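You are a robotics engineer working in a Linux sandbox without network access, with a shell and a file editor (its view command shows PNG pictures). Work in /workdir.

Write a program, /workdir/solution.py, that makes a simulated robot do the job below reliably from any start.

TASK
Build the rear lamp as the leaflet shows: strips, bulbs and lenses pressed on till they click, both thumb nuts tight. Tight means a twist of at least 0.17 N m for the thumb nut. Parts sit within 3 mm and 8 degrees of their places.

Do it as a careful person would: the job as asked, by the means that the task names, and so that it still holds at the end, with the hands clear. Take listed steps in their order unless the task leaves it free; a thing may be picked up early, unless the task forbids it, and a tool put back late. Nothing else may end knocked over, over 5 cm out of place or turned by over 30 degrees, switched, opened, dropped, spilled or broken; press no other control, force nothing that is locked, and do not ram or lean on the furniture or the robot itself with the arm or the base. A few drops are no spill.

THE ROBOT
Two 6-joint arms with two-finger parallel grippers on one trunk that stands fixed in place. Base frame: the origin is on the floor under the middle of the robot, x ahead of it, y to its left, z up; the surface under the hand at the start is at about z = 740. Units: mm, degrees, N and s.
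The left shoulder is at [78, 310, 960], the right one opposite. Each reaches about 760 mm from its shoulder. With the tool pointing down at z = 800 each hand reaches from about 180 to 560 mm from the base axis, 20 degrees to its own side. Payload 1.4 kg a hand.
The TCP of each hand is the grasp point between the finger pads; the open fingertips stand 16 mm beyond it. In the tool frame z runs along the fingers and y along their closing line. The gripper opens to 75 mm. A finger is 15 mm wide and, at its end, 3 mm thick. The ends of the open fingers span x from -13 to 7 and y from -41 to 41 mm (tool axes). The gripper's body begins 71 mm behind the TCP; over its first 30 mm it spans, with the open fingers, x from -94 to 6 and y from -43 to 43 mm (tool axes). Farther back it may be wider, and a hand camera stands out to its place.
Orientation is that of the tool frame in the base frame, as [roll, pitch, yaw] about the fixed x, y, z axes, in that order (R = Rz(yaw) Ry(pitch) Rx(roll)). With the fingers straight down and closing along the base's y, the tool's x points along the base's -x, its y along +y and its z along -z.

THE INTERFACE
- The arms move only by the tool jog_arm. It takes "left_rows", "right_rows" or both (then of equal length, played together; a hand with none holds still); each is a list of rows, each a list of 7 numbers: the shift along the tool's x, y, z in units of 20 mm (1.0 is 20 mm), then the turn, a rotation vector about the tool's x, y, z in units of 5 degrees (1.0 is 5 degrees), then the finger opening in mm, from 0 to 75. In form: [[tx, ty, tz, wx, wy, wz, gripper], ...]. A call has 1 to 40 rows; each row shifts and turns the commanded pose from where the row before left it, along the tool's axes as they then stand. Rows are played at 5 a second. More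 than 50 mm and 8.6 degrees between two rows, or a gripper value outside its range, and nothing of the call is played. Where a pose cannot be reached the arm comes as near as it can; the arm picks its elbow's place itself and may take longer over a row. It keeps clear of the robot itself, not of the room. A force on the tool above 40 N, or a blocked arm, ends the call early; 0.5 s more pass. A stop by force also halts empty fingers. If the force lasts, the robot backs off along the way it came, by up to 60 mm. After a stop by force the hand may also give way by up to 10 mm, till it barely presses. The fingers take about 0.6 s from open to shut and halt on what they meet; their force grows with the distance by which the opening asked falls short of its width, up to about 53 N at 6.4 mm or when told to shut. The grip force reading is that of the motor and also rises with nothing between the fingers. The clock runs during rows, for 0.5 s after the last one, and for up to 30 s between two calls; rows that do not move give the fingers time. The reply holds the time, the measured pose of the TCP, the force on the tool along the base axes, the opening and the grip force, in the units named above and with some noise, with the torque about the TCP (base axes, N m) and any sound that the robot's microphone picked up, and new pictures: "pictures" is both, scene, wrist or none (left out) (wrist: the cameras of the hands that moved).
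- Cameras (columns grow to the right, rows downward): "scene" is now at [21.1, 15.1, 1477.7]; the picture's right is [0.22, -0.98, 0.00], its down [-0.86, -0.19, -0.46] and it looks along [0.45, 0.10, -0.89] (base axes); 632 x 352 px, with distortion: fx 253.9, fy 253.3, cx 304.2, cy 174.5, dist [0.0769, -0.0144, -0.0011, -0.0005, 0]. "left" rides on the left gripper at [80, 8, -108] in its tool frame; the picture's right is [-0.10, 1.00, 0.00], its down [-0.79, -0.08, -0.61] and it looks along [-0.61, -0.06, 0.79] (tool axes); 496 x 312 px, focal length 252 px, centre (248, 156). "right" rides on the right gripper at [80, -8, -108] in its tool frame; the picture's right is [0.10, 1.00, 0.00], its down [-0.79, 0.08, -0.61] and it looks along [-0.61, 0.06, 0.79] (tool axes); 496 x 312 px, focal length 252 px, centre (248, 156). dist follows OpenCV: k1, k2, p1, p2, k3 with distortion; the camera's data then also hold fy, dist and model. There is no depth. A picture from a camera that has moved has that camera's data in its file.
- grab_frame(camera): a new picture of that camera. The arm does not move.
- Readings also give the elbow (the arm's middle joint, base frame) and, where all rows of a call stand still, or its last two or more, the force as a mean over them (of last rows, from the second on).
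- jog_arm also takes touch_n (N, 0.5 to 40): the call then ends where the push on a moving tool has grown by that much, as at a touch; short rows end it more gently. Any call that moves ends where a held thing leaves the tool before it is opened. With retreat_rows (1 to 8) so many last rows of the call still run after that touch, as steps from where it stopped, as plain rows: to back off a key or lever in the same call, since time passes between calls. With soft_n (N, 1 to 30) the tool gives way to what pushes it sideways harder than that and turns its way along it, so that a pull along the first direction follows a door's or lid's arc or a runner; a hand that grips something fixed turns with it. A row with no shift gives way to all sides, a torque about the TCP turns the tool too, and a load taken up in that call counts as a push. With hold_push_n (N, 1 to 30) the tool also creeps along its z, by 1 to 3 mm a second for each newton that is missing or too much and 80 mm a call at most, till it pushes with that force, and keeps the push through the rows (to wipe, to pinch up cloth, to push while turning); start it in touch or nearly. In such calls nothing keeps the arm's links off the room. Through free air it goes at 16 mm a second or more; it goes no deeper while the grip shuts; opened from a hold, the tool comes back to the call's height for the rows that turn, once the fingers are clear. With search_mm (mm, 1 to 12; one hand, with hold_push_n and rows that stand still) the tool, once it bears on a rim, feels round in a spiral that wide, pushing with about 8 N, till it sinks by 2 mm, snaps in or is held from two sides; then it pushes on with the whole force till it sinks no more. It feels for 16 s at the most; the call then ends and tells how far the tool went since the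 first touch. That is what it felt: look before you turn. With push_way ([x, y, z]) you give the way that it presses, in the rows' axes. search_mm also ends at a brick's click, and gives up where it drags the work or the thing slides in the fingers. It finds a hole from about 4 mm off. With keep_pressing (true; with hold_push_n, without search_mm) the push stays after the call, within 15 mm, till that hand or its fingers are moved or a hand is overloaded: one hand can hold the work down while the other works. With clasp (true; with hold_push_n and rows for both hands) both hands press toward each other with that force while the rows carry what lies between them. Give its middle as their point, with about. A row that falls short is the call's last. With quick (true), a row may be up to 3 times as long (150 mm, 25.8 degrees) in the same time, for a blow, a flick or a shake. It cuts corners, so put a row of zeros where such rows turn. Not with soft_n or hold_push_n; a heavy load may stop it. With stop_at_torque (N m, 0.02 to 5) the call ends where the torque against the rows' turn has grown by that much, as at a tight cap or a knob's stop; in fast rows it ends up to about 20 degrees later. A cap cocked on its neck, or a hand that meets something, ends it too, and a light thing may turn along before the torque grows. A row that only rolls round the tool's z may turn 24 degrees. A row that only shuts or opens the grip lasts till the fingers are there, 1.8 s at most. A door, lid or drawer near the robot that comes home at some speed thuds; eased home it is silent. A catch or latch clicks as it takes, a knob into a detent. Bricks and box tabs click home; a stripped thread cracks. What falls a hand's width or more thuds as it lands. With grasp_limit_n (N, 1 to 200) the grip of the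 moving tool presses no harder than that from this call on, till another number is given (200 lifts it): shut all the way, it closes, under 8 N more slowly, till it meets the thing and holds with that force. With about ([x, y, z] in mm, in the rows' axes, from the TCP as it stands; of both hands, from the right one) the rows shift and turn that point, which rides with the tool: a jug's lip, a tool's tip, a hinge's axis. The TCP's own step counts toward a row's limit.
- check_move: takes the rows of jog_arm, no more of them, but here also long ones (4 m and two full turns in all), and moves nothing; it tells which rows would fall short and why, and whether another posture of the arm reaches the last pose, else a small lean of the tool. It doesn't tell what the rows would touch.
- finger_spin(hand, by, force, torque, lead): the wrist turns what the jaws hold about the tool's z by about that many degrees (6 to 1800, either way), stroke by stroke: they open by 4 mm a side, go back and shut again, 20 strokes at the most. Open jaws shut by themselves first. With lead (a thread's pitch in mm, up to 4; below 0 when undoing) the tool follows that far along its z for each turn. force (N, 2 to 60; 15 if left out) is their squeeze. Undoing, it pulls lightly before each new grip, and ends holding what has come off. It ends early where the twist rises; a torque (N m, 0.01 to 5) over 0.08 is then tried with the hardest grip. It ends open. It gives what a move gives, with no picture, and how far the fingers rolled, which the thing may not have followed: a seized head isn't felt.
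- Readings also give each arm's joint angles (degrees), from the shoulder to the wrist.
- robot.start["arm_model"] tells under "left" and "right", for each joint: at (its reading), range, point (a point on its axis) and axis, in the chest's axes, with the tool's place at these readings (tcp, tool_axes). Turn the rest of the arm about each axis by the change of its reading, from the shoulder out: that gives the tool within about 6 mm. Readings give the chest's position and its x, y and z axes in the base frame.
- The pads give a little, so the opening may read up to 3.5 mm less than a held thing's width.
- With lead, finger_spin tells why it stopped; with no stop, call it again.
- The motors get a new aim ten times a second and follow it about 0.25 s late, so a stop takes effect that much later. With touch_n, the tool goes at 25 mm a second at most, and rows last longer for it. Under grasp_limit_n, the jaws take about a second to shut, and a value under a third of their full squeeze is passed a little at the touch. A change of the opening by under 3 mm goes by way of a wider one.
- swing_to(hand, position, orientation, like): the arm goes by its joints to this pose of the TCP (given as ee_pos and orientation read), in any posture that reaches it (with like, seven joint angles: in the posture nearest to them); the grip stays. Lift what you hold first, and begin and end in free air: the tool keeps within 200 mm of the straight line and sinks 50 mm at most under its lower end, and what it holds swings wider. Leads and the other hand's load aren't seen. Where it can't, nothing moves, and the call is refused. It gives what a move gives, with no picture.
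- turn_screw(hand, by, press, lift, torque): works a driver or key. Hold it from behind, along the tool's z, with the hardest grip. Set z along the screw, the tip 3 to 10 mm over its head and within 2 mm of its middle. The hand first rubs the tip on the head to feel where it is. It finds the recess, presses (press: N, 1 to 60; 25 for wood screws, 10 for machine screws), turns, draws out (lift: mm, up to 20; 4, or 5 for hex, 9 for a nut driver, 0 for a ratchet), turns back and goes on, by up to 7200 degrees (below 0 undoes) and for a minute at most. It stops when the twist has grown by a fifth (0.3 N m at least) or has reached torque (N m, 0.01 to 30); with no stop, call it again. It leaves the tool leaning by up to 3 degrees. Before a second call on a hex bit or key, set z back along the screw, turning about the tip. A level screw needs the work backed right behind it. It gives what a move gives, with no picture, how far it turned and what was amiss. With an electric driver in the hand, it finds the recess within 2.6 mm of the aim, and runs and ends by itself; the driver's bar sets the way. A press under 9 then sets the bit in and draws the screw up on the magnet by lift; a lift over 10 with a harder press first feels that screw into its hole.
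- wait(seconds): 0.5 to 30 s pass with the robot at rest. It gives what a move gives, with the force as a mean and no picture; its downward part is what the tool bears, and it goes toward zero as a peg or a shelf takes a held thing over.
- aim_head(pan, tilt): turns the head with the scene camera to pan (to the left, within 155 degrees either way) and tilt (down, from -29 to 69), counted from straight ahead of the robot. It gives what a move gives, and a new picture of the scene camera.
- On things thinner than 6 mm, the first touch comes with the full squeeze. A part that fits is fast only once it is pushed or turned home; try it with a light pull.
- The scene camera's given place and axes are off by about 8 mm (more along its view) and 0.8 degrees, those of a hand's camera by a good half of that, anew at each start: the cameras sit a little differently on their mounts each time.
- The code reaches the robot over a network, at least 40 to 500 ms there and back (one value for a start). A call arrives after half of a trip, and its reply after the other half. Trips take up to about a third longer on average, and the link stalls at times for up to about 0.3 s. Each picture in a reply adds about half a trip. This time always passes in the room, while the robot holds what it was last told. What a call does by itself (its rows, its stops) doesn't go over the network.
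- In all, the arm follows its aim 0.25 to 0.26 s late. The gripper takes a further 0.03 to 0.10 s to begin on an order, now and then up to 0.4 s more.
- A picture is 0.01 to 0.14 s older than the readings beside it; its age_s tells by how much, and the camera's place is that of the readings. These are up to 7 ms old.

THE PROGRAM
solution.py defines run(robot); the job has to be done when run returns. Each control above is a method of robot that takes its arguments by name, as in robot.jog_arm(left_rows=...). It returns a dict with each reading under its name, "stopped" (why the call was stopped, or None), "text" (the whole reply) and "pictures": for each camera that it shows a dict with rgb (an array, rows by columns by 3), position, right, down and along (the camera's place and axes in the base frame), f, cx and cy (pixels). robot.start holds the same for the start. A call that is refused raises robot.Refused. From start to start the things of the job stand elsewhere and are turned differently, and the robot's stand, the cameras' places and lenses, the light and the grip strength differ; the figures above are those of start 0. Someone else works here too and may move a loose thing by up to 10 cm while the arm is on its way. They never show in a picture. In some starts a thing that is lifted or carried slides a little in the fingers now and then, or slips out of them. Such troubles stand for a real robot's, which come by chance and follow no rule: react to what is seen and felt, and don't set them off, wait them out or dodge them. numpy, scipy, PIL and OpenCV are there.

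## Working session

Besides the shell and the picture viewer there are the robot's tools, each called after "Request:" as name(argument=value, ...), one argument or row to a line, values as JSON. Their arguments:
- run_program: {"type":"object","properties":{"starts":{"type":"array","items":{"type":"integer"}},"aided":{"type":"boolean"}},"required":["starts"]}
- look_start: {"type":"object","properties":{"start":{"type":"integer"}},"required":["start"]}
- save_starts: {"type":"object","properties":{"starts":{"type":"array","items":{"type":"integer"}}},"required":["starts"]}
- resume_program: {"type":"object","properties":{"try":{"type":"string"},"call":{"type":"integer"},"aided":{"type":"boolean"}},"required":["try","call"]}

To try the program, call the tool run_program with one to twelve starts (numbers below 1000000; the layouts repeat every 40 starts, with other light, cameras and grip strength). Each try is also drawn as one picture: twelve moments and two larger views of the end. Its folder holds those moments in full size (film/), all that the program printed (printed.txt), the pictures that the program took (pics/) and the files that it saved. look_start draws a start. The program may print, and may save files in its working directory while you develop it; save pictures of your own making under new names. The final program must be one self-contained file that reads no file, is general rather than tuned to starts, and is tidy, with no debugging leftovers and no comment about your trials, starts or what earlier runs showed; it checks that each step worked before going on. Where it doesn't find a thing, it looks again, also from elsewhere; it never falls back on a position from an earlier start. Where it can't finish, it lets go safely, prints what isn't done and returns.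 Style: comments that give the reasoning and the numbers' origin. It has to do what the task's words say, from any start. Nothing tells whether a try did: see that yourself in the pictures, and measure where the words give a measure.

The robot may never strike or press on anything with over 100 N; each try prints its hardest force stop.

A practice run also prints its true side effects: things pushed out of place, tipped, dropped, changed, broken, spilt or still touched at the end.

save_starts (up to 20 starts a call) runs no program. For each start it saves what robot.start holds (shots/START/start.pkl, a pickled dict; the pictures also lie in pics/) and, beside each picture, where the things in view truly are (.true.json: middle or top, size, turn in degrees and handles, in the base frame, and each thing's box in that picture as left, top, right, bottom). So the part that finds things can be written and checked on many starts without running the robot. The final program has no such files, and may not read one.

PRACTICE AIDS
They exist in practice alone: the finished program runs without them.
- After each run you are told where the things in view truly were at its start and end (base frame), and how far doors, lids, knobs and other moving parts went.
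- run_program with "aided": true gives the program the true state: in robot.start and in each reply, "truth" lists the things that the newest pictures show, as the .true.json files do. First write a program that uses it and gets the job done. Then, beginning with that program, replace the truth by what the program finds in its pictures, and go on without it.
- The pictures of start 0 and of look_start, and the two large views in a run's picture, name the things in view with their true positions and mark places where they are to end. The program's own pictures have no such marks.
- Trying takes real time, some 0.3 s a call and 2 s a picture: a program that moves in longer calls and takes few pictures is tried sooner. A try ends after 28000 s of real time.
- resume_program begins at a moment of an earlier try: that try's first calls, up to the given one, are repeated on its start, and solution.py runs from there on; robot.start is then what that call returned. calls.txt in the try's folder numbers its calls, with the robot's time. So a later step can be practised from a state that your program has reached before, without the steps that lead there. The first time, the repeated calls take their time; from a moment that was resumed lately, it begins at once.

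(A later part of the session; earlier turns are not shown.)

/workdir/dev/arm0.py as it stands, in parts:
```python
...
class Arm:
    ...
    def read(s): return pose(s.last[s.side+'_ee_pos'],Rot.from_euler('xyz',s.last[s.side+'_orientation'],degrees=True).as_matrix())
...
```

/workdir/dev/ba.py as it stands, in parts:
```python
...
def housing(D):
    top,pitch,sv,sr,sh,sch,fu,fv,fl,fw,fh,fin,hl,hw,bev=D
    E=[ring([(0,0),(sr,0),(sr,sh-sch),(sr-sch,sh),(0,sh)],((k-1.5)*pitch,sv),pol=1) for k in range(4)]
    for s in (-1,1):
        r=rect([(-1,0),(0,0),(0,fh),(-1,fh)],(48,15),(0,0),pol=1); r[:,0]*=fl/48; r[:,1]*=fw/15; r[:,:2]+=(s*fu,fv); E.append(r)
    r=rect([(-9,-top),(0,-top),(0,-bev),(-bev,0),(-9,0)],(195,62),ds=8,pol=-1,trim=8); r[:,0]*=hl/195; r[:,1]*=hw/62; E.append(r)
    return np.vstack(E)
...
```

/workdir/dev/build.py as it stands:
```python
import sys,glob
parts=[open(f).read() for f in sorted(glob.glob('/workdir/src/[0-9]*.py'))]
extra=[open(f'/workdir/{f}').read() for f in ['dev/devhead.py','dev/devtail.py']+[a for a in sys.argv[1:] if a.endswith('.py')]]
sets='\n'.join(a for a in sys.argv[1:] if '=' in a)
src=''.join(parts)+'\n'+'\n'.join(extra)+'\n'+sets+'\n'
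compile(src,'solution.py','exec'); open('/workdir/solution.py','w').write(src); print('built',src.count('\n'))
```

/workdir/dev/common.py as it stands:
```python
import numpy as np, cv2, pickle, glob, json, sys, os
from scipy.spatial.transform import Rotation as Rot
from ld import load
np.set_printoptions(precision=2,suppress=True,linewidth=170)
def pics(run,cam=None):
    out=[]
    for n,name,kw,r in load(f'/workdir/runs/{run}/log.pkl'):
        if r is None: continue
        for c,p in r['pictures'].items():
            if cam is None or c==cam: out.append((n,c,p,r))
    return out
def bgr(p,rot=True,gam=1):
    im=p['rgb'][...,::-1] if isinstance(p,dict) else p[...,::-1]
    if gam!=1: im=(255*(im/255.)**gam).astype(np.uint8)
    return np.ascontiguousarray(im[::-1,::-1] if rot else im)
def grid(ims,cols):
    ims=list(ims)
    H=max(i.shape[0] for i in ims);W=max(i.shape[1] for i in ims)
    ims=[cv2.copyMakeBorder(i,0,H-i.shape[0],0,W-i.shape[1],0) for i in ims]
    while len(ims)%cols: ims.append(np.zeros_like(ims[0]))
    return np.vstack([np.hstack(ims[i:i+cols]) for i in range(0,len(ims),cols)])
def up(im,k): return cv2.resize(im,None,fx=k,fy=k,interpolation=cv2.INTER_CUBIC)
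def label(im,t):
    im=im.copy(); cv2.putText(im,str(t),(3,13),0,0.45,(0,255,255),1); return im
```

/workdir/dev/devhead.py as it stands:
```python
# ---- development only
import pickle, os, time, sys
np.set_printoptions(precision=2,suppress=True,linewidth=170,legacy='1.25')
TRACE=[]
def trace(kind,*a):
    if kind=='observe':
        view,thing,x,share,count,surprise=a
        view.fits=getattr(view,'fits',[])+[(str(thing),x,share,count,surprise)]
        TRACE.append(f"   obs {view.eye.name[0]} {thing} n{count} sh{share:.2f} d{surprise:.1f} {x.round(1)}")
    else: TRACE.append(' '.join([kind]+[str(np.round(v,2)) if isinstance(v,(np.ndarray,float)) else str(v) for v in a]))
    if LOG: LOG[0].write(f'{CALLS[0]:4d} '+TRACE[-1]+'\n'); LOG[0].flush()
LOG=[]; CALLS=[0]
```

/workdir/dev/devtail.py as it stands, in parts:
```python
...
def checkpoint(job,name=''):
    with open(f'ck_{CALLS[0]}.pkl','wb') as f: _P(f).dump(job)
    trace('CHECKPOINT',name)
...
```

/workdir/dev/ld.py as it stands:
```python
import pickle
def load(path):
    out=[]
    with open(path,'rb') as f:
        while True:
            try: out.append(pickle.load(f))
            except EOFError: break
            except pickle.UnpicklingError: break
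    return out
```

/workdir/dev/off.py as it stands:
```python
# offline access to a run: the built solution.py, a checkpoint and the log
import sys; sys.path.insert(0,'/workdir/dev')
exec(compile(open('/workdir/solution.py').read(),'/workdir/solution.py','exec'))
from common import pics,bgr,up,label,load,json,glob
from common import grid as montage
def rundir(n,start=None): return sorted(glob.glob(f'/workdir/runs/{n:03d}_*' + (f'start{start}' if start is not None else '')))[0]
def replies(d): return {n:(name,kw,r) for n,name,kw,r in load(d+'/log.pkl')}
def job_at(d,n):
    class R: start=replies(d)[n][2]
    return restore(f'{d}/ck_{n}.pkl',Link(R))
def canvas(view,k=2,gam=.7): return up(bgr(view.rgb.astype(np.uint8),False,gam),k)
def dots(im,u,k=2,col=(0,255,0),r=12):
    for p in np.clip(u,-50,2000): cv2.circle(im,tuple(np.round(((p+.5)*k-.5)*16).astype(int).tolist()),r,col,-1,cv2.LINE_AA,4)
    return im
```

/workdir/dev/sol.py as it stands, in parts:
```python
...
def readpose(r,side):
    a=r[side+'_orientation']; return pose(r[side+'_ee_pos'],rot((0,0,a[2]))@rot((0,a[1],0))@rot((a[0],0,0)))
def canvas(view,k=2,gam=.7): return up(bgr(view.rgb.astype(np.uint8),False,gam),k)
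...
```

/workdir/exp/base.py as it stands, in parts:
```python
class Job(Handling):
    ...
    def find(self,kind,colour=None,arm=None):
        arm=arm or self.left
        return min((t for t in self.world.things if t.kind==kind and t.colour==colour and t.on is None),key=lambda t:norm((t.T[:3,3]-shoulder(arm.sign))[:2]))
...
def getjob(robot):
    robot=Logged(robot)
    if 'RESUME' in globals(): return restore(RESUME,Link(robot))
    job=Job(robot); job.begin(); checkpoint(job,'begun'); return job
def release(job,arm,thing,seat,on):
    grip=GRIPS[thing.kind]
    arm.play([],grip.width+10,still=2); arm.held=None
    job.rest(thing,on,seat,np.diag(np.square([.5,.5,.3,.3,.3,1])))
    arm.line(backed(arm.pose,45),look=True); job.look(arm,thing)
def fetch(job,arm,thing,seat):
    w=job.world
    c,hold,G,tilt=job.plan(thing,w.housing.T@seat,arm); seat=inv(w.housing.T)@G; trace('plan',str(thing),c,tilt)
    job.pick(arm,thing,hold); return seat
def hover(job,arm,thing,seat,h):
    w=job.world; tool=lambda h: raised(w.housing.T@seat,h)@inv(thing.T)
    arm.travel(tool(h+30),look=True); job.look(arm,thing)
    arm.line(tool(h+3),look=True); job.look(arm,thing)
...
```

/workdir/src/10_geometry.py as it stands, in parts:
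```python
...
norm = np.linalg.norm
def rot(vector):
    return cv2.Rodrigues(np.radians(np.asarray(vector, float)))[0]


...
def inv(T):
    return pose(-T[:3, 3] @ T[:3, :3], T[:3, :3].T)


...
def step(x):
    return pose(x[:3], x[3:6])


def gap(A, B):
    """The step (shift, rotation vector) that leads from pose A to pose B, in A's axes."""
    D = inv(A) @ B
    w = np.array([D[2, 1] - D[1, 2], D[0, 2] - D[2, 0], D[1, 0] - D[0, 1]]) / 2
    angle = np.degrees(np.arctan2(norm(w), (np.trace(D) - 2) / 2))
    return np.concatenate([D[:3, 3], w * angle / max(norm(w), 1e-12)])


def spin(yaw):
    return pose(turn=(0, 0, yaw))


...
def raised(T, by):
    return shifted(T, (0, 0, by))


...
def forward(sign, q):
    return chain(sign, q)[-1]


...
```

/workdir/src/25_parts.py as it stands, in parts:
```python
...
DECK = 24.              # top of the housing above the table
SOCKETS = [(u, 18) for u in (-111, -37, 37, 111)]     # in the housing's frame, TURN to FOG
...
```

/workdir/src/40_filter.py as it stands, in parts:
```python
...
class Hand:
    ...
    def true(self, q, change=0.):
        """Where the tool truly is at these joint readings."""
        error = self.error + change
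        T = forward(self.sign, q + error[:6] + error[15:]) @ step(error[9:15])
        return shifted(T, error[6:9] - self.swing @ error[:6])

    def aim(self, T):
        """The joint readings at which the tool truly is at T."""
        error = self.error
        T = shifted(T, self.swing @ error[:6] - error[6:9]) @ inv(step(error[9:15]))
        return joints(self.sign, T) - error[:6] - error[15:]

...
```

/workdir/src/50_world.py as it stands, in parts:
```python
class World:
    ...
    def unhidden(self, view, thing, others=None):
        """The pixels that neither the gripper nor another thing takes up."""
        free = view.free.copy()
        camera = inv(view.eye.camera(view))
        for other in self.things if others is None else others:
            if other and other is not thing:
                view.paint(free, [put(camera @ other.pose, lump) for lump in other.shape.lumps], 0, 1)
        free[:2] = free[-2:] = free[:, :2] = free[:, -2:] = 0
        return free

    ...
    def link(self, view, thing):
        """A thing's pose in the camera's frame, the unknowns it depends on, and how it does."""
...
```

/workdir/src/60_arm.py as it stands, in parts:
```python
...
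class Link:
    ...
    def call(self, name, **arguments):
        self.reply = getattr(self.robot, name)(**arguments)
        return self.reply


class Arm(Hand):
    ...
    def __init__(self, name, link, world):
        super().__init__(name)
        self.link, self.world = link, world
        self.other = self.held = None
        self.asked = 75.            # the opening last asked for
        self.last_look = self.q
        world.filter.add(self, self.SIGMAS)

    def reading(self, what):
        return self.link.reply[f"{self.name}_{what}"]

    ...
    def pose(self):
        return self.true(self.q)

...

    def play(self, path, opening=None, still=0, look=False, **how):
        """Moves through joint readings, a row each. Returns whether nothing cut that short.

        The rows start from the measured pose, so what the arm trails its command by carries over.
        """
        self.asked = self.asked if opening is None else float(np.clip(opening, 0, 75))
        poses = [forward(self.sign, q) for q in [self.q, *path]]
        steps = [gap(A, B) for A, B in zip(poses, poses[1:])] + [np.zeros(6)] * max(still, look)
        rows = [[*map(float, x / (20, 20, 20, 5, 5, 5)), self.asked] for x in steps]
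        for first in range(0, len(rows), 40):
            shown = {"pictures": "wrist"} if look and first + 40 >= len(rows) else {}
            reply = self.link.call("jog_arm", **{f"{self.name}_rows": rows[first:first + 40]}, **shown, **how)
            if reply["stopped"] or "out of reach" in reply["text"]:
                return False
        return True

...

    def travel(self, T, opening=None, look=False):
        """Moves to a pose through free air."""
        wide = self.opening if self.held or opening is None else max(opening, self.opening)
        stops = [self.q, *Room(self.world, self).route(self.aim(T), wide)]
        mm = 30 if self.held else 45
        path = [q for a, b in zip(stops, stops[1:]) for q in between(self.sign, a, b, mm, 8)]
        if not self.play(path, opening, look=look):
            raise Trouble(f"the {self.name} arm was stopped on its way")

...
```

View /workdir/runs/011_start0/film.png

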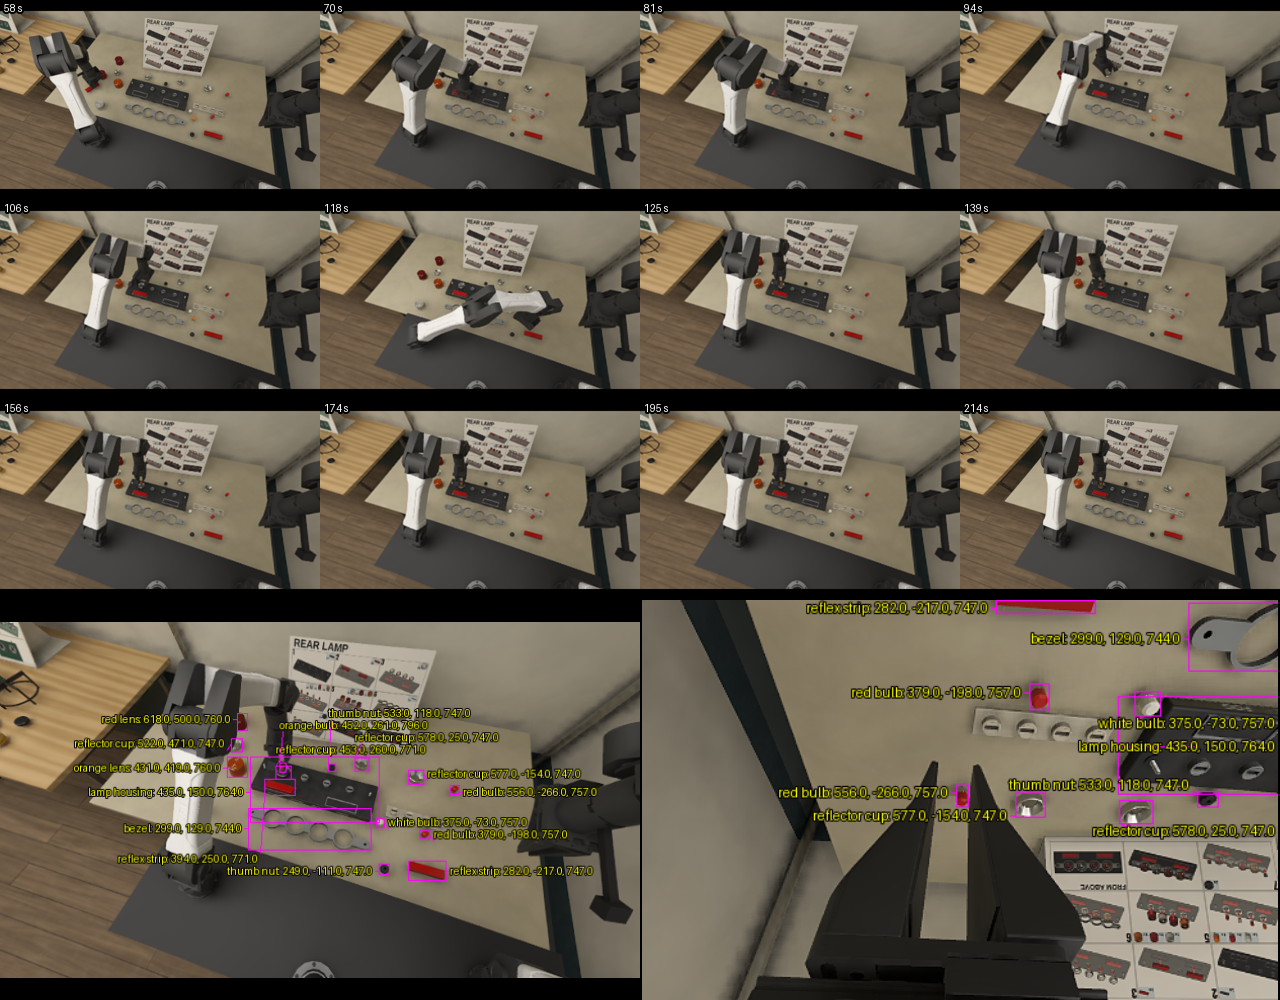

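```bash
cd /workdir; sed -n 1,200p runs/011_start0/trace.txt | cut -c1-220 | tail -70; cat shots/0/pics/000_scene.true.json | head -c 2500
```

```text
  94 jog_arm l 2  t=167.3 p=[449.6, 256.6, 809.9] F=[-0.6, 0.3, 1.1] Mz=-0.03 o=16.7 g=37.2
  94 settle [-0.07 -1.02  0.45] [ 0.03  0.   -0.12]
  95 jog_arm l 2  t=168.4 p=[450.5, 256.9, 810.5] F=[-1.9, -0.7, 0.1] Mz=-0.03 o=16.7 g=37.2
  95 settle [ 0.89 -0.69  1.05] [ 0.04 -0.09 -0.22]
  96 jog_arm l 2  t=169.5 p=[448.5, 258.1, 808.1] F=[1.9, 0.6, -0.2] Mz=0.04 o=16.7 g=37.2
  96 settle [-1.25  0.46 -1.35] [0.03 0.09 0.18]
  97 jog_arm l 2  t=170.6 p=[450.3, 257.3, 810.0] F=[-0.8, 0.5, -0.3] Mz=0.03 o=16.7 g=37.4
  97 settle [ 0.66 -0.32  0.55] [ 0.04 -0.1   0.28]
  98 jog_arm l 2  t=171.7 p=[448.6, 258.2, 809.2] F=[1.7, -0.3, -1.6] Mz=-0.04 o=16.7 g=37.5
  99 jog_arm l 9  t=174.2 p=[449.2, 256.8, 804.9] F=[-0.38, 0.83, 12.76] Mz=0.03 o=16.7 g=36.9
 100 jog_arm l 2  t=175.2 p=[449.3, 256.8, 813.5] F=[2.5, -0.4, -0.9] Mz=-0.04 o=16.7 g=36.8
 100    obs l housing n132 sh0.96 d0.8 [-0.2 -0.2  0.1 -0.   0.   0.1]
 100    obs l orange bulb n13 sh1.00 d0.3 [-0. -0. -0. -0. -0.  0.]
 101 jog_arm l 3  t=176.7 p=[449.5, 259.9, 809.8] F=[-0.2, -0.1, 0.1] Mz=0.0 o=16.7 g=37.0
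 101 settle [0.5  0.53 0.34] [-0.47  0.14  0.13]
 102 jog_arm l 2  t=177.8 p=[447.8, 259.8, 809.0] F=[2.1, 0.3, -0.7] Mz=-0.05 o=16.7 g=37.1
 102 settle [-0.91  0.36 -0.38] [-0.13 -0.24  0.13]
 103 jog_arm l 2  t=178.8 p=[449.7, 259.4, 809.5] F=[-2.3, 0.2, -0.1] Mz=-0.03 o=16.7 g=37.5
 103 settle [ 1.11 -0.2   0.16] [ 0.26 -0.2  -0.27]
 104 jog_arm l 2  t=179.9 p=[449.2, 259.9, 809.8] F=[-2.5, -0.8, -0.3] Mz=0.01 o=16.7 g=36.8
 104 settle [0.43 0.28 0.43] [ 0.14  0.09 -0.26]
 105 jog_arm l 2  t=181.0 p=[448.6, 258.9, 808.9] F=[-1.0, -0.1, -0.3] Mz=0.03 o=16.7 g=37.5
 105 settle [-0.22 -0.7  -0.48] [0.04 0.08 0.14]
 106 jog_arm l 2  t=182.1 p=[448.4, 259.8, 809.2] F=[1.8, 0.5, -0.4] Mz=-0.01 o=16.7 g=37.6
 107 jog_arm l 9  t=184.6 p=[448.4, 259.6, 803.1] F=[0.34, 0.15, 9.31] Mz=-0.02 o=16.7 g=37.6
 108 jog_arm l 2  t=185.7 p=[448.8, 259.0, 813.1] F=[0.0, -0.3, -1.8] Mz=-0.02 o=16.7 g=37.4
 108    obs l housing n126 sh0.93 d1.4 [ 0.6  0.2  0.4  0.1 -0.1 -0.1]
 108    obs l orange bulb n13 sh1.00 d0.5 [ 0.  -0.   0.1 -0.  -0.  -0. ]
 109 jog_arm l 3  t=187.1 p=[451.1, 260.4, 811.6] F=[0.6, -0.2, 0.0] Mz=0.0 o=16.7 g=37.3
 109 settle [-0.19  0.72  2.  ] [-0.22 -0.03 -0.72]
 110 jog_arm l 2  t=188.2 p=[451.1, 260.7, 809.5] F=[-1.2, -1.1, 0.4] Mz=0.01 o=16.7 g=37.2
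 110 settle [-0.21  0.82 -0.08] [ 0.08 -0.02  0.08]
 111 jog_arm l 2  t=189.2 p=[451.3, 259.7, 809.2] F=[-1.1, -0.4, 0.3] Mz=0.0 o=16.7 g=37.1
 111 settle [-0.02 -0.19 -0.38] [ 0.08 -0.02  0.28]
 112 jog_arm l 9  t=191.7 p=[449.9, 260.3, 798.0] F=[-0.49, -0.06, 1.42] Mz=0.02 o=16.7 g=37.3
 113 jog_arm l 2  t=192.8 p=[451.1, 259.9, 810.5] F=[0.3, -0.4, 0.1] Mz=0.02 o=16.7 g=37.7
 113    obs l housing n123 sh0.98 d0.3 [-0.1  0.   0.   0.   0.   0. ]
 113    obs l orange bulb n13 sh1.00 d0.3 [-0. -0. -0. -0. -0.  0.]
 114 jog_arm l 2  t=194.0 p=[450.4, 258.2, 810.3] F=[1.5, -0.5, -0.7] Mz=-0.03 o=16.7 g=37.1
 114 settle [ 0.67 -0.28  0.73] [ 0.04 -0.06 -0.04]
 115 jog_arm l 2  t=195.1 p=[449.7, 258.7, 810.5] F=[2.7, 0.1, -0.4] Mz=-0.03 o=16.7 g=38.2
 115 settle [-0.02  0.22  0.94] [ 0.04 -0.06 -0.04]
 116 jog_arm l 10  t=197.8 p=[449.0, 258.4, 799.5] F=[0.1, 0.5, 0.79] Mz=0.0 o=16.7 g=37.3
 117 jog_arm l 2  t=198.9 p=[450.1, 258.1, 813.3] F=[-0.2, 1.3, -1.1] Mz=-0.02 o=16.7 g=37.5
 117    obs l housing n125 sh0.96 d1.2 [ 0.6 -0.3  0.2 -0.1 -0.1  0. ]
 117    obs l orange bulb n13 sh1.00 d0.2 [-0.  -0.  -0.  -0.1 -0.  -0. ]
 118 jog_arm l 3  t=200.3 p=[448.6, 259.9, 809.8] F=[2.6, 0.1, -0.6] Mz=0.0 o=16.7 g=37.4
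 118 settle [-0.47  0.64  0.39] [0.12 0.01 0.07]
 119 jog_arm l 2  t=201.4 p=[448.8, 259.9, 809.6] F=[-0.9, 0.0, -0.7] Mz=-0.07 o=16.7 g=37.5
 119 settle [-0.27  0.65  0.19] [0.12 0.01 0.07]
 120 jog_arm l 2  t=202.5 p=[450.3, 257.9, 810.1] F=[-3.7, 0.7, 0.5] Mz=0.01 o=16.7 g=37.6
 120 settle [ 1.25 -1.22  0.66] [-0.07 -0.1  -0.13]
 121 jog_arm l 2  t=203.6 p=[448.9, 259.0, 808.9] F=[1.5, 0.0, -0.6] Mz=0.04 o=16.7 g=37.6
 121 settle [-0.22 -0.09 -0.55] [-0.18 -0.   -0.23]
 122 jog_arm l 9  t=206.0 p=[448.5, 259.2, 802.7] F=[-0.22, 0.23, 8.36] Mz=-0.03 o=16.7 g=37.4
 123 jog_arm l 2  t=207.1 p=[448.1, 258.3, 812.3] F=[0.4, 0.4, -1.0] Mz=0.01 o=16.7 g=37.6
 123    obs l housing n125 sh0.94 d0.6 [-0.3  0.1 -0.1  0.   0.1 -0. ]
 123    obs l orange bulb n13 sh1.00 d0.4 [ 0.  -0.   0.1 -0.  -0.  -0. ]
 124 jog_arm l 3  t=208.5 p=[449.7, 260.7, 811.6] F=[-2.1, 0.0, 1.1] Mz=0.05 o=16.7 g=37.5
 124 settle [0.13 0.77 2.18] [ 0.18  0.01 -0.05]
 125 jog_arm l 2  t=209.6 p=[449.7, 259.2, 810.5] F=[-2.6, 0.6, 0.1] Mz=-0.01 o=16.7 g=37.8
 125 settle [ 0.06 -0.76  1.07] [0.17 0.11 0.15]
 126 jog_arm l 2  t=210.7 p=[449.4, 259.7, 807.5] F=[5.2, 0.2, -1.6] Mz=0.0 o=16.7 g=37.4
 126 settle [-0.05 -0.15 -1.91] [ 0.11 -0.29  0.15]
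 127 jog_arm l 9  t=213.2 p=[448.9, 259.7, 798.6] F=[0.03, 0.19, 0.77] Mz=0.0 o=16.7 g=37.2
 128 jog_arm l 2  t=214.3 p=[448.7, 261.1, 812.2] F=[0.9, -0.5, -1.0] Mz=0.04 o=16.7 g=37.1
 128    obs l housing n132 sh0.97 d3.6 [-1.4  0.2 -0.2  0.   0.2  0.1]
 128    obs l orange bulb n13 sh1.00 d0.2 [-0. -0. -0. -0. -0. -0.]
 128    obs l housing n127 sh0.96 d0.7 [-0.1  0.1 -0.  -0.   0.   0.1]
 128    obs l orange bulb n13 sh1.00 d0.2 [-0. -0. -0. -0. -0. -0.]
{"time_s": 0.0, "things": [{"name": "lamp housing", "centre": [435.0, 150.0, 764.0], "size": [390.0, 124.0, 49.0], "yaw": -90.0, "tilt": 0, "foot_top_z": [740.0, 789.0], "box": [232, 135, 358, 192]}, {"name": "reflector cup", "centre": [550.0, 251.0, 747.0], "size": [43.0, 43.0, 15.0], "yaw": -39.0, "tilt": 0, "foot_top_z": [740.0, 755.0], "box": [268, 124, 282, 137]}, {"name": "reflector cup", "centre": [522.0, 471.0, 747.0], "size": [43.0, 43.0, 15.0], "yaw": 138.0, "tilt": 0, "foot_top_z": [740.0, 755.0], "box": [205, 119, 220, 132]}, {"name": "reflector cup", "centre": [577.0, -154.0, 747.0], "size": [43.0, 43.0, 15.0], "yaw": -86.0, "tilt": 0, "foot_top_z": [740.0, 755.0], "box": [386, 138, 400, 151]}, {"name": "reflector cup", "centre": [578.0, 25.0, 747.0], "size": [43.0, 43.0, 15.0], "yaw": 146.0, "tilt": 0, "foot_top_z": [740.0, 755.0], "box": [334, 128, 347, 142]}, {"name": "bezel", "centre": [299.0, 129.0, 744.0], "size": [376.0, 63.0, 9.0], "yaw": 91.0, "tilt": 0, "foot_top_z": [740.0, 749.0], "box": [232, 186, 354, 221]}, {"name": "orange bulb", "centre": [336.0, -102.0, 757.0], "size": [18.0, 18.0, 34.0], "yaw": 132.0, "tilt": 0, "foot_top_z": [740.0, 774.0], "box": [367, 201, 375, 209]}, {"name": "orange lens", "centre": [431.0, 419.0, 760.0], "size": [57.0, 57.0, 40.0], "yaw": -159.0, "tilt": 0, "foot_top_z":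 [740.0, 780.0], "box": [206, 138, 227, 158]}, {"name": "red bulb", "centre": [556.0, -266.0, 757.0], "size": [18.0, 18.0, 34.0], "yaw": -157.0, "tilt": 0, "foot_top_z": [740.0, 774.0]}, {"name": "red lens", "centre": [618.0, 500.0, 760.0], "size": [57.0, 57.0, 40.0], "yaw": -163.0, "tilt": 0, "foot_top_z": [740.0, 780.0], "box": [205, 92, 224, 111]}, {"name": "white bulb", "centre": [375.0, -73.0, 757.0], "size": [18.0, 18.0, 34.0], "yaw": 111.0, "tilt": 0, "foot_top_z": [740.0, 774.0], "box": [358, 187, 366, 195]}, {"name": "clear lens", "centre": [252.0, 453.0, 760.0], "size": [57.0, 57.0, 40.0], "yaw": 125.0, "tilt": 0, "foot_top_z": [740.0, 780.0], "box": [171, 183, 195, 205]}, {"name": "red bulb", "centre": [379.0, -198.0, 757.0], "size": [18.0, 18.0, 34.0], "yaw": -54.0, "tilt": 0, "foot_top_z": [740.0, 774.0], "box": [400, 194, 410, 202]}, {"name": "red lens", "centre": [463.0, 556.0, 760.0], "size": [57.0, 57.0, 40.0], "yaw": 178.0, "tilt": 0, "foot_top_z": [740.0, 780.0], "box": [174, 123, 192, 142]}, {"name": "thumb nut", "centre": [533.0, 118.0, 747.0], "size": [23.0, 23.0, 15.0], "yaw": 91.0, "tilt": 0, "foot_top_z": [740.0
```

```bash
cd /workdir; cat > dev/t25.py <<'E'
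from off import *
R=replies(rundir(11))
def meas(r,a='left'):
    ro,p,y=r[a+'_orientation']; return pose(r[a+'_ee_pos'],rot((0,0,y))@rot((0,p,0))@rot((ro,0,0)))
C=None
for n in sorted(R):
    name,kw,r=R[n]; M=meas(r)
    if C is None: C=M; continue
    d=np.zeros(3)
    if 'left_rows' in kw:
        C0=C
        for row in kw['left_rows']: C=C@step(np.array(row[:6])*(20,20,20,5,5,5))
        d=C[:3,3]-C0[:3,3]
    if n>62 and n<112: print(n,len(kw.get('left_rows',[])),'cmd',d,'M-C',M[:3,3]-C[:3,3],gap(C,M)[3:],r.get('left_mean force',r['left_force']))
E
cd dev; OMP_NUM_THREADS=1 python t25.py; python - <<'E'
import sys; sys.path.insert(0,'/workdir/dev')
from common import load
L=load('/workdir/runs/011_start0/log.pkl')
print(L[60][3]['text'])
E
```

```text
63 3 cmd [  1.52  -2.12 -29.3 ] M-C [1.91 0.4  1.21] [-0.1   0.26 -0.04] [0.8, 0.0, 0.1]
64 8 cmd [-2.51 -2.36 -5.24] M-C [ 0.72 -0.54  0.25] [-0.09  0.25 -0.29] [-1.1, 0.1, -0.3]
65 2 cmd [1.17 0.94 0.98] M-C [0.55 0.12 0.38] [ 0.16  0.26 -0.24] [-1.7, -0.9, 0.0]
66 2 cmd [ 0.17 -0.66 -0.13] M-C [0.88 0.38 1.01] [ 0.21 -0.03 -0.1 ] [-3.0, 0.5, 0.6]
67 2 cmd [-0.33 -0.25 -0.63] M-C [1.71 0.73 0.64] [ 0.06 -0.01 -0.35] [-2.6, -0.3, 0.7]
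68 2 cmd [-0.83 -0.35  0.37] M-C [ 0.14  0.58 -0.23] [-0.29  0.1  -0.1 ] [1.8, 0.6, 0.2]
69 2 cmd [1.57 0.14 0.88] M-C [-0.03  0.94 -0.3 ] [-0.14  0.11 -0.35] [3.0, 0.2, -0.1]
70 9 cmd [  0.28  -0.36 -11.92] M-C [0.29 0.09 6.92] [ 0.21  0.52 -0.3 ] [-1.77, 0.91, 11.12]
71 2 cmd [-0.14 -0.15 15.99] M-C [ 0.73 -0.76 -1.17] [ 0.11  0.62 -0.19] [1.2, 0.8, -0.8]
72 4 cmd [ 0.21  3.11 -2.86] M-C [1.02 0.34 0.09] [ 0.12  0.13 -0.47] [3.1, 0.4, 0.1]
73 2 cmd [-0.32 -1.11 -1.29] M-C [2.04 1.65 0.28] [-0.21  0.09 -0.44] [-2.9, 0.1, 0.3]
74 2 cmd [-1.02 -1.31 -0.19] M-C [ 0.76  1.86 -0.83] [-0.35  0.24 -0.4 ] [3.4, 0.0, -1.4]
75 2 cmd [ 1.28 -0.23  1.12] M-C [ 0.38  1.29 -0.45] [-0.09  0.09 -0.37] [3.2, 0.5, 0.0]
76 2 cmd [ 0.39  0.58 -0.39] M-C [0.99 1.52 0.73] [ 0.17 -0.05 -0.43] [-2.2, 0.1, -1.0]
77 2 cmd [-0.62 -0.21 -1.19] M-C [1.1  1.33 0.82] [ 0.24  0.11 -0.39] [-1.9, 1.0, 0.3]
78 10 cmd [ -0.04   0.23 -12.08] M-C [0.54 0.2  7.8 ] [ 0.4   0.66 -0.45] [-1.7, 1.55, 12.29]
79 2 cmd [-0.19 -0.19 15.99] M-C [-0.07  0.79 -0.99] [ 0.1   0.76 -0.34] [0.9, 1.3, -0.2]
80 3 cmd [ 1.54  1.3  -2.46] M-C [0.79 0.5  0.67] [ 0.28  0.06 -0.57] [-2.8, 0.1, 0.0]
81 2 cmd [-0.89  0.3  -1.68] M-C [0.78 1.39 0.95] [ 0.27 -0.02 -0.58] [-2.6, 0.0, 0.8]
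82 2 cmd [-0.   -0.91 -0.29] M-C [0.68 1.31 0.93] [ 0.26 -0.11 -0.4 ] [-1.1, -0.2, 0.1]
83 9 cmd [  0.13   0.12 -11.97] M-C [-0.25  0.59  7.31] [0.34 0.   0.09] [1.89, 0.52, 13.13]
84 2 cmd [-0.05 -0.08 15.98] M-C [-0.11  0.47 -1.88] [ 0.24  0.21 -0.1 ] [1.1, 0.9, -1.0]
85 4 cmd [ 4.27  2.01 -0.85] M-C [ 1.13  0.56 -0.13] [ 0.18  0.03 -0.74] [-1.7, 0.1, 0.4]
86 2 cmd [-1.24 -0.07 -1.77] M-C [1.17 1.32 0.74] [-0.03  0.01 -0.27] [-0.1, -0.2, 0.1]
87 2 cmd [-0.04 -0.79 -0.87] M-C [0.11 0.71 0.21] [ 0.07  0.2  -0.3 ] [2.3, -0.4, -0.5]
88 2 cmd [1.06 0.61 0.54] M-C [0.95 1.1  1.17] [ 0.26  0.09 -0.34] [-2.3, -0.6, 0.1]
89 2 cmd [-0.84 -0.38 -0.97] M-C [1.39 0.98 1.85] [ 0.05 -0.02 -0.37] [-0.4, -0.2, 0.1]
90 2 cmd [-0.44  0.12 -0.67] M-C [-0.07  1.36  0.51] [ 0.04  0.17 -0.4 ] [-4.8, 0.1, 0.8]
91 9 cmd [  1.56  -0.39 -10.65] M-C [-2.73  1.45  1.16] [-0.06  0.86 -0.42] [-0.26, -0.1, 1.87]
92 2 cmd [-0.33 -0.02 15.98] M-C [ 1.1   0.38 -1.21] [ 0.13  0.25 -0.33] [-0.8, -0.4, -1.2]
93 2 cmd [-3.81 -1.37 -2.06] M-C [ 1.12  1.75 -0.85] [ 0.07  0.25 -0.15] [5.3, -0.6, -0.8]
94 2 cmd [-0.02 -1.4  -0.35] M-C [ 1.03  0.75 -0.4 ] [ 0.1   0.25 -0.27] [-0.6, 0.3, 1.1]
95 2 cmd [ 0.09  1.   -0.44] M-C [1.84 0.05 0.64] [ 0.13  0.15 -0.49] [-1.9, -0.7, 0.1]
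96 2 cmd [-0.8   0.71 -1.04] M-C [ 0.64  0.54 -0.72] [ 0.17  0.24 -0.31] [1.9, 0.6, -0.2]
97 2 cmd [ 1.18 -0.51  1.36] M-C [ 1.26  0.25 -0.18] [ 0.2   0.13 -0.03] [-0.8, 0.5, -0.3]
98 2 cmd [-0.61  0.3  -0.54] M-C [ 0.18  0.85 -0.43] [ 0.24  0.13 -0.14] [1.7, -0.3, -1.6]
99 9 cmd [  1.18  -0.56 -11.73] M-C [-0.41  0.    7.  ] [ 0.37  0.13 -0.26] [-0.38, 0.83, 12.76]
100 2 cmd [-0.12 -0.1  15.98] M-C [-0.19  0.1  -0.38] [ 0.47  0.13 -0.26] [2.5, -0.4, -0.9]
101 3 cmd [-0.5   2.79 -4.09] M-C [0.51 0.41 0.01] [-0.02  0.4  -0.12] [-0.2, -0.1, 0.1]
102 2 cmd [-0.72 -0.35 -0.42] M-C [-0.47  0.66 -0.37] [-0.18  0.17  0.01] [2.1, 0.3, -0.7]
103 2 cmd [ 0.98 -0.25  0.39] M-C [ 0.45  0.51 -0.26] [ 0.07 -0.04 -0.27] [-2.3, 0.2, -0.1]
104 2 cmd [-0.92  0.16 -0.11] M-C [0.86 0.85 0.15] [ 0.21  0.04 -0.53] [-2.5, -0.8, -0.3]
105 2 cmd [-0.42 -0.34 -0.42] M-C [ 0.69  0.19 -0.34] [ 0.26  0.12 -0.39] [-1.0, -0.1, -0.3]
106 2 cmd [0.19 0.65 0.49] M-C [ 0.3   0.44 -0.52] [ 0.31  0.19 -0.26] [1.8, 0.5, -0.4]
107 9 cmd [  0.47  -0.18 -11.8 ] M-C [-0.17  0.43  5.18] [ 0.05  0.26 -0.02] [0.34, 0.15, 9.31]
108 2 cmd [-0.17 -0.04 15.98] M-C [ 0.39 -0.14 -0.8 ] [ 0.05  0.36 -0.02] [0.0, -0.3, -1.8]
109 3 cmd [ 2.55  0.85 -3.49] M-C [0.15 0.41 1.19] [-0.1   0.34 -0.74] [0.6, -0.2, 0.0]
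110 2 cmd [ 0.23 -0.57 -2.01] M-C [-0.08  1.28  1.1 ] [-0.02  0.31 -0.67] [-1.2, -1.1, 0.4]
111 2 cmd [ 0.22 -0.86  0.09] M-C [-0.1   1.14  0.71] [ 0.05  0.29 -0.39] [-1.1, -0.4, 0.3]
t: 168.4
left_ee_pos: [450.5, 256.9, 810.5]
left_orientation: [178.8, 0.2, -167.4]
left_force: [-1.9, -0.7, 0.1]
left_wrist_torque: [-0.01, 0.0, -0.03]
left_opening: 16.7
left_grip_force: 37.2
left_joint angles: [4.9, 44.0, 0.0, 82.9, 53.3, 91.2, 17.4]
left_elbow: [263.1, 283.1, 1150.1]
right_ee_pos: [289.1, -296.2, 999.4]
right_orientation: [178.9, 9.2, 179.4]
right_force: [-0.7, -0.6, 0.0]
right_wrist_torque: [-0.01, 0.01, -0.03]
right_opening: 15.0
right_grip_force: 0.1
right_joint angles: [0.1, -8.1, 0.0, 106.8, 72.1, 89.0, 0.7]
right_elbow: [42.9, -300.1, 1221.0]
left joints allow a turn about the tool's z of: [140.0, -100.0]
chest position: [-0.2, 0.0, 960.0]
chest axes: [[1.0, 0.0, 0.0], [0.0, 1.0, 0.0], [0.0, 0.0, 1.0]]
head pan, tilt: [18.0, 61.9]
```

```bash
cd /workdir; cat > dev/t26.py <<'E'
from off import *
def meas(r,a='left'):
    ro,p,y=r[a+'_orientation']; return pose(r[a+'_ee_pos'],rot((0,0,y))@rot((0,p,0))@rot((ro,0,0)))
for s in (41,43,44,47,55,64):
    L=load(f'/workdir/runs/006_start{s}/log.pkl')
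    for a in ('left','right'):
        C=None; D=[]; F=[]
        for rec in L:
            name,kw,r=rec[-3:]
            if a+'_ee_pos' not in r: continue
            M=meas(r,a)
            if C is None: C=M; continue
            if a+'_rows' in kw:
                for row in kw[a+'_rows']: C=C@step(np.array(row[:6])*(20,20,20,5,5,5))
                if r['stopped'] or 'out of reach' in r['text']: C=M; continue
                D.append(np.r_[M[:3,3]-C[:3,3],gap(C,M)[3:]]); F.append(r[a+'_force'])
        D=np.array(D); print(s,a,len(D),'mean',D.mean(0),'sd',D.std(0),'sd diff',np.diff(D,axis=0).std(0)/1.41,'F',np.std(F,0))
E
cd dev; OMP_NUM_THREADS=1 python t26.py
```

```text
Traceback (most recent call last):
  File "/workdir/dev/t26.py", line 10, in <module>
    if a+'_ee_pos' not in r: continue
       ^^^^^^^^^^^^^^^^^^^^
TypeError: argument of type 'NoneType' is not iterable
```

```bash
cd /workdir; cat dev/logwrap.py | head -20; sed -i 's/name,kw,r=rec\[-3:\]/name,kw,r=rec[:3]/' dev/t26.py; cd dev; OMP_NUM_THREADS=1 python t26.py
```

```text
import pickle as _pk
class Logged:
    """development only: records every call and reply"""
    def __init__(s,robot):
        s._r=robot; s.start=robot.start; s.Refused=robot.Refused
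        s._f=open('log.pkl','wb'); s._n=0; s._put('start',{},robot.start)
    def _put(s,name,kw,r):
        _pk.dump((s._n,name,kw,r),s._f); s._f.flush(); s._n+=1
    def note(s,*a):
        _pk.dump((s._n-1,'note',a,None),s._f); s._f.flush()
    def __getattr__(s,name):
        fn=getattr(s._r,name)
        def call(**kw):
            r=fn(**kw); s._put(name,kw,r); return r
        return call
41 left 0 mean nan sd nan sd diff nan F nan
41 right 0 mean nan sd nan sd diff nan F nan
43 left 0 mean nan sd nan sd diff nan F nan
43 right 0 mean nan sd nan sd diff nan F nan
44 left 0 mean nan sd nan sd diff nan F nan
44 right 0 mean nan sd nan sd diff nan F nan
47 left 0 mean nan sd nan sd diff nan F nan
47 right 0 mean nan sd nan sd diff nan F nan
55 left 0 mean nan sd nan sd diff nan F nan
55 right 0 mean nan sd nan sd diff nan F nan
64 left 0 mean nan sd nan sd diff nan F nan
64 right 0 mean nan sd nan sd diff nan F nan/workdir/dev/t26.py:17: RuntimeWarning: Mean of empty slice.
  D=np.array(D); print(s,a,len(D),'mean',D.mean(0),'sd',D.std(0),'sd diff',np.diff(D,axis=0).std(0)/1.41,'F',np.std(F,0))
numpy/_core/_methods.py:144: RuntimeWarning: invalid value encountered in scalar divide
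  ret = ret.dtype.type(ret / rcount)
numpy/_core/_methods.py:222: RuntimeWarning: Degrees of freedom <= 0 for slice
  ret = _var(a, axis=axis, dtype=dtype, out=out, ddof=ddof,
numpy/_core/_methods.py:180: RuntimeWarning: invalid value encountered in divide
  arrmean = um.true_divide(arrmean, div, out=arrmean,
numpy/_core/_methods.py:214: RuntimeWarning: invalid value encountered in scalar divide
  ret = ret.dtype.type(ret / rcount)
```

```bash
cd /workdir; sed -i 's/name,kw,r=rec\[:3\]/n,name,kw,r=rec/; s/if a+._ee_pos. not in r/if not r or a+"_ee_pos" not in r/' dev/t26.py; cd dev; OMP_NUM_THREADS=1 python t26.py
```

```text
41 left 34 mean [ 1.6  -2.58 -2.18  0.12  0.15  0.28] sd [1.41 1.17 1.84 0.19 0.16 0.2 ] sd diff [0.92 0.9  0.97 0.13 0.14 0.18] F [1.74 1.79 1.18]
41 right 24 mean [-2.64 -7.25 -2.34  0.67  0.54  1.52] sd [3.49 4.2  1.28 0.51 0.46 0.94] sd diff [1.52 1.41 0.97 0.29 0.28 0.47] F [1.75 1.98 0.92]
43 left 38 mean [-0.11 -1.75 -0.67  0.    0.06  0.12] sd [0.93 0.82 0.96 0.19 0.18 0.19] sd diff [0.68 0.62 1.13 0.17 0.18 0.15] F [2.4  1.39 1.02]
43 right 25 mean [ 1.38 -3.4  -2.52  0.51 -0.02 -0.04] sd [1.05 1.27 1.76 0.2  0.28 0.23] sd diff [0.71 0.51 1.23 0.13 0.28 0.2 ] F [1.79 0.94 0.95]
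44 left 39 mean [-1.66 -0.4  -1.62  0.04  0.11  0.19] sd [1.57 0.94 0.95 0.18 0.15 0.14] sd diff [1.16 0.84 0.83 0.15 0.15 0.14] F [1.74 1.31 0.75]
44 right 22 mean [ 5.29 -5.35 -4.69  0.68 -0.03  0.07] sd [1.39 2.24 2.47 0.39 0.44 0.22] sd diff [0.87 1.08 1.63 0.22 0.41 0.21] F [2.19 1.77 0.92]
47 left 37 mean [-2.52 -3.44 -1.77 -0.01  0.18  0.46] sd [1.57 1.36 1.28 0.2  0.27 0.28] sd diff [1.02 0.94 1.11 0.19 0.26 0.28] F [2.72 1.27 0.9 ]
47 right 24 mean [ 4.94 -5.87 -3.11  0.66 -0.22  0.34] sd [2.37 1.2  1.81 0.25 0.4  0.22] sd diff [1.   0.7  1.55 0.22 0.35 0.19] F [1.91 1.37 0.75]
55 left 30 mean [-0.37 -0.23 -0.46 -0.03  0.1  -0.02] sd [1.23 1.08 1.03 0.16 0.17 0.21] sd diff [1.11 0.9  1.06 0.15 0.18 0.2 ] F [2.38 1.18 1.01]
55 right 34 mean [0.45 0.15 0.26 0.02 0.04 0.08] sd [0.9  0.62 0.73 0.15 0.21 0.18] sd diff [0.88 0.45 0.74 0.14 0.22 0.21] F [1.78 1.3  0.7 ]
64 left 33 mean [-0.74 -0.17 -0.88 -0.14  0.01  0.19] sd [0.66 0.67 0.92 0.19 0.21 0.21] sd diff [0.57 0.68 0.99 0.15 0.17 0.19] F [1.97 1.46 0.77]
64 right 27 mean [ 0.82 -0.22 -1.37  0.04 -0.06  0.05] sd [1.18 1.23 1.19 0.3  0.27 0.16] sd diff [0.92 0.69 1.06 0.18 0.26 0.14] F [2.17 1.45 0.89]
```

```bash
cd /workdir; python - <<'E'
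import re
p='src/60_arm.py'; s=open(p).read()
old=s[s.index('    def play(self'):s.index('    def travel(self')]
new='''    def play(self, path, opening=None, still=0, look=False, touching=False, **how):
        """Moves through joint readings, a row each. Returns whether nothing cut that short."""
        self.asked = self.asked if opening is None else float(np.clip(opening, 0, 75))
        stops = [self.sent, *path]
        poses = [forward(self.sign, q) for q in stops]
        steps = [gap(A, B) for A, B in zip(poses, poses[1:])] + [np.zeros(6)] * max(still, look)
        rows = [[*map(float, x / (20, 20, 20, 5, 5, 5)), self.asked] for x in steps]
        for first in range(0, len(rows), 40):
            shown = {"pictures": "wrist"} if look and first + 40 >= len(rows) else {}
            reply = self.link.call("jog_arm", **{f"{self.name}_rows": rows[first:first + 40]}, **shown, **how)
            if reply["stopped"] or "out of reach" in reply["text"]:
                self.sent = self.q
                return False
        self.sent = stops[-1]
        if path and not touching:
            # Rows are relative, and the command can't be read. In free air the tool rests
            # within about 1 mm of it, so the readings keep its estimate from drifting.
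            off = norm(gap(poses[-1], forward(self.sign, self.q))[:3])
            self.sent = self.sent + (self.q - self.sent) * np.clip(off / 3 - .3, .3, .9)
        return True

    def line(self, T, opening=None, mm=20, degrees=6, **how):
        """Moves the tool straight to a pose."""
        start = self.true(self.sent)
        x = gap(start, T)
        count = int(max(norm(x[:3]) / mm, norm(x[3:]) / degrees)) + 1
        return self.play([self.aim(start @ step(x * (i + 1) / count)) for i in range(count)], opening, **how)

'''
s=s.replace(old,new).replace("        self.last_look = self.q\n        world","        self.sent = self.last_look = self.q     # sent: the joint readings last commanded\n        world")
s=s.replace("stops = [self.q, *Room","stops = [self.sent, *Room")
open(p,'w').write(s)
p='src/50_world.py'; s=open(p).read()
s=s.replace("if other and other is not thing:","if other and other is not thing and (not thing or other is not thing.on):")
open(p,'w').write(s)
E
cat > exp/e3.py <<'E'
def state(job,arm,thing,seat,tag=''):
    heard=[l for l in job.link.reply['text'].split('\n') if 'heard' in l]
    x=gap(job.world.housing.T@seat,thing.pose); r=job.link.reply
    print(tag,x.round(1),r.get(arm.name+'_mean force'),arm.reading('wrist_torque')[2],arm.opening,heard,r['stopped'] or '')
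    return x,heard
def run(robot):
    job=getjob(robot); w=job.world; arm=job.left; arm.sent=arm.q
    bulb=arm.held; seat=pose((*SOCKETS[0],DECK)); 
    if abs(gap(w.housing.T@seat,bulb.pose)[5])>90: seat=seat@spin(180)
    tool=lambda h,a=0: raised(w.housing.T@seat@spin(a),h)@inv(bulb.T)
    arm.line(tool(13,-70),still=1); arm.line(tool(12,-70),still=1); state(job,arm,bulb,seat,'over')
    arm.line(tool(4,-70),mm=3,still=3,touching=True); state(job,arm,bulb,seat,'down')
    for a in range(-62,40,8):
        arm.line(tool(4,a),degrees=4,still=3,touching=True); x,h=state(job,arm,bulb,seat,a)
        if x[2]<5.5: break
    for d in range(2,-12,-2):
        arm.line(tool(d,a),still=3,touching=True); x,h=state(job,arm,bulb,seat,f'press {d}')
        if h or arm.reading('mean force')[2]>24: break
    arm.line(tool(0,a),still=2,touching=True)
    release(job,arm,bulb,seat,w.housing); checkpoint(job,'bulb on')
    lens=job.find('lens','orange'); seat=fetch(job,arm,lens,pose((*SOCKETS[0],DECK))); hover(job,arm,lens,seat,38); checkpoint(job,'lens over')
    tool=lambda h,o=0: raised(w.housing.T@seat@pose((o,0,0)),h)@inv(lens.T)
    for o in (4,3,2,0):
        arm.line(tool(22,o),still=1); state(job,arm,lens,seat,f'lens {o}')
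        arm.line(tool(1,o),mm=3,still=3,touching=True); x,h=state(job,arm,lens,seat,'down')
        if x[2]<6: break
    for d in range(-1,-14,-2):
        if h or arm.reading('mean force')[2]>24: break
        arm.line(tool(d,o),still=3,touching=True); x,h=state(job,arm,lens,seat,f'press {d}')
    arm.line(tool(0,0),still=2,touching=True)
    release(job,arm,lens,seat,w.housing); checkpoint(job,'lens on')
E
python dev/build.py exp/base.py exp/e3.py "RESUME='/workdir/runs/011_start0/ck_63.pkl'"
```

```text
built 1313
```

Request:
resume_program(
  try="011_start0",
  call=63,
)

```text
start 0: the program ran to its end; ended at 202 s after 46 calls; force stops 0; side effects: none; picture: runs/012_start0/film.png
truly, at the start (base frame, mm): lamp housing middle [435.0, 150.0, 764.0], turned -90.0 degrees; reflector cup middle [550.0, 251.0, 747.0], turned -39.0 degrees; reflector cup middle [522.0, 471.0, 747.0], turned 138.0 degrees; reflector cup middle [577.0, -154.0, 747.0], turned -86.0 degrees; reflector cup middle [578.0, 25.0, 747.0], turned 146.0 degrees; bezel middle [299.0, 129.0, 744.0], turned 91.0 degrees; orange bulb middle [336.0, -102.0, 757.0], turned 132.0 degrees; orange lens middle [431.0, 419.0, 760.0], turned -159.0 degrees; red bulb middle [556.0, -266.0, 757.0], turned -157.0 degrees; red lens middle [618.0, 500.0, 760.0], turned -163.0 degrees; white bulb middle [375.0, -73.0, 757.0], turned 111.0 degrees; clear lens middle [252.0, 453.0, 760.0], turned 125.0 degrees; red bulb middle [379.0, -198.0, 757.0], turned -54.0 degrees; red lens middle [463.0, 556.0, 760.0], turned 178.0 degrees; thumb nut middle [533.0, 118.0, 747.0], turned 91.0 degrees; reflex strip middle [357.0, 574.0, 747.0], turned 152.0 degrees
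truly, at the end (base frame, mm): lamp housing middle [435.0, 150.0, 764.0], turned -90.0 degrees; reflector cup middle [522.0, 471.0, 747.0], turned 138.0 degrees; reflector cup middle [577.0, -154.0, 747.0], turned -86.0 degrees; reflector cup middle [578.0, 25.0, 747.0], turned 146.0 degrees; bezel middle [299.0, 129.0, 744.0], turned 91.0 degrees; orange lens middle [454.0, 261.0, 784.0], turned 165.0 degrees; red bulb middle [556.0, -266.0, 757.0], turned -157.0 degrees; red lens middle [618.0, 500.0, 760.0], turned -163.0 degrees; white bulb middle [375.0, -73.0, 757.0], turned 111.0 degrees; red bulb middle [379.0, -198.0, 757.0], turned -54.0 degrees; thumb nut middle [533.0, 118.0, 747.0], turned 91.0 degrees; reflex strip middle [395.0, 250.0, 771.0], turned 89.0 degrees; thumb nut middle [249.0, -111.0, 747.0], turned 52.0 degrees; reflex strip middle [282.0, -217.0, 747.0], turned 92.0 degrees; leaflet middle [742.0, 118.0, 873.0], turned -84.0 degrees
over [ -0.1  -1.1  11.7   0.   -0.2 -69.7] None 0.03 16.7 [] 
down [ -0.2  -0.2   9.   -0.1  -0.1 -69.7] [-1.48, -0.13, 9.24] 0.02 16.7 [] 
-62 [ -1.6  -1.    9.1  -0.1   0.2 -62.5] [-0.73, -0.71, 8.78] -0.02 16.7 [] 
-54 [ -2.3  -1.2   9.2  -0.4   0.3 -54.3] [-1.32, 0.15, 7.39] -0.02 16.7 [] 
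-46 [ -2.6  -2.4   9.   -0.5   0.4 -46.5] [-0.9, -0.01, 8.15] -0.04 16.7 [] 
-38 [ -3.1  -2.8   9.1  -0.5   0.4 -38.5] [0.99, -0.11, 8.94] -0.03 16.7 [] 
-30 [ -2.5  -3.8   9.1  -0.7   0.3 -30.4] [-2.13, 0.77, 7.98] -0.06 16.7 [] 
-22 [ -2.7  -4.    9.2  -0.7   0.1 -22.4] [-0.17, 0.36, 8.77] -0.02 16.7 [] 
-14 [ -2.   -4.8   8.8  -0.8   0.4 -14.6] [2.63, 0.14, 10.64] 0.0 16.7 [] 
-6 [-1.3 -4.9  9.2 -0.8  0.3 -6.6] [-1.61, 0.56, 7.52] -0.03 16.7 [] 
2 [-0.7 -5.1  9.3 -0.7  0.3  1.3] [2.48, -0.07, 8.45] -0.04 16.7 [] 
10 [-0.3 -4.6  9.3 -0.7 -0.2  9.5] [2.61, -0.11, 8.08] -0.05 16.7 [] 
18 [ 0.9 -4.2  9.  -0.4 -0.  17.5] [2.82, 0.18, 9.06] -0.04 16.7 [] 
26 [ 0.7 -3.6  9.2 -0.3 -0.3 25.8] [2.34, 0.31, 7.9] -0.04 16.7 [] 
34 [ 1.5 -3.   8.9 -0.3 -0.7 33.7] [2.65, 0.53, 9.18] 0.0 16.7 [] 
press 2 [ 1.9 -3.2  8.6 -0.4 -0.8 33.7] [3.13, 0.29, 12.23] -0.03 16.7 [] 
press 0 [ 2.4 -3.3  8.1 -0.4 -0.9 33.7] [2.64, 0.57, 15.32] -0.01 16.7 [] 
press -2 [ 2.5 -3.4  7.8 -0.5 -1.  33.8] [0.01, 0.81, 16.44] -0.01 16.7 [] 
press -4 [ 2.7 -3.9  7.3 -0.5 -1.2 33.9] [1.49, 1.37, 20.76] 0.02 16.7 [] 
press -6 [ 3.  -4.2  6.9 -0.7 -1.2 33.9] [0.17, 2.58, 23.73] 0.0 16.7 [] 
press -8 [ 3.2 -4.1  6.5 -0.7 -1.2 33.9] [-1.16, 2.27, 24.97] 0.02 16.7 [] 
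lens 4 [ 4.   0.7 22.9  0.1  0.  -0.3] None 0.03 51.9 [] 
down [ 7.8  0.8 10.   0.4 -0.6  0.1] [-0.05, -0.95, 16.87] 0.0 51.9 [] 
lens 3 [ 3.9  0.  19.7  0.2 -0.2  0.1] None 0.01 51.9 [] 
down [ 3.4  0.9  3.9  0.2 -0.1  0.2] [-1.95, 0.4, 3.59] 0.03 51.9 [] 
press -1 [ 3.7  0.6  3.5  0.2 -0.2  0.2] [-0.42, 0.05, 6.38] 0.0 51.9 [] 
press -3 [ 4.2  0.1  3.2  0.2 -0.1  0.2] [3.51, -0.55, 9.81] 0.0 51.9 [] 
press -5 [ 4.6  0.7  2.7  0.3 -0.3  0.2] [0.28, -0.09, 12.14] 0.0 51.9 [] 
press -7 [ 5.2  0.4  2.2  0.3 -0.4  0.2] [2.45, -0.11, 15.8] 0.04 51.9 [] 
press -9 [ 3.9  0.9  0.8  0.2 -0.2  0.2] [1.89, -0.74, 16.17] 0.0 51.9 [] 
press -11 [ 0.7  0.3 -1.6  0.2  0.6  0.3] [2.39, -0.48, 15.43] 0.04 51.9 ['heard: snap']
```

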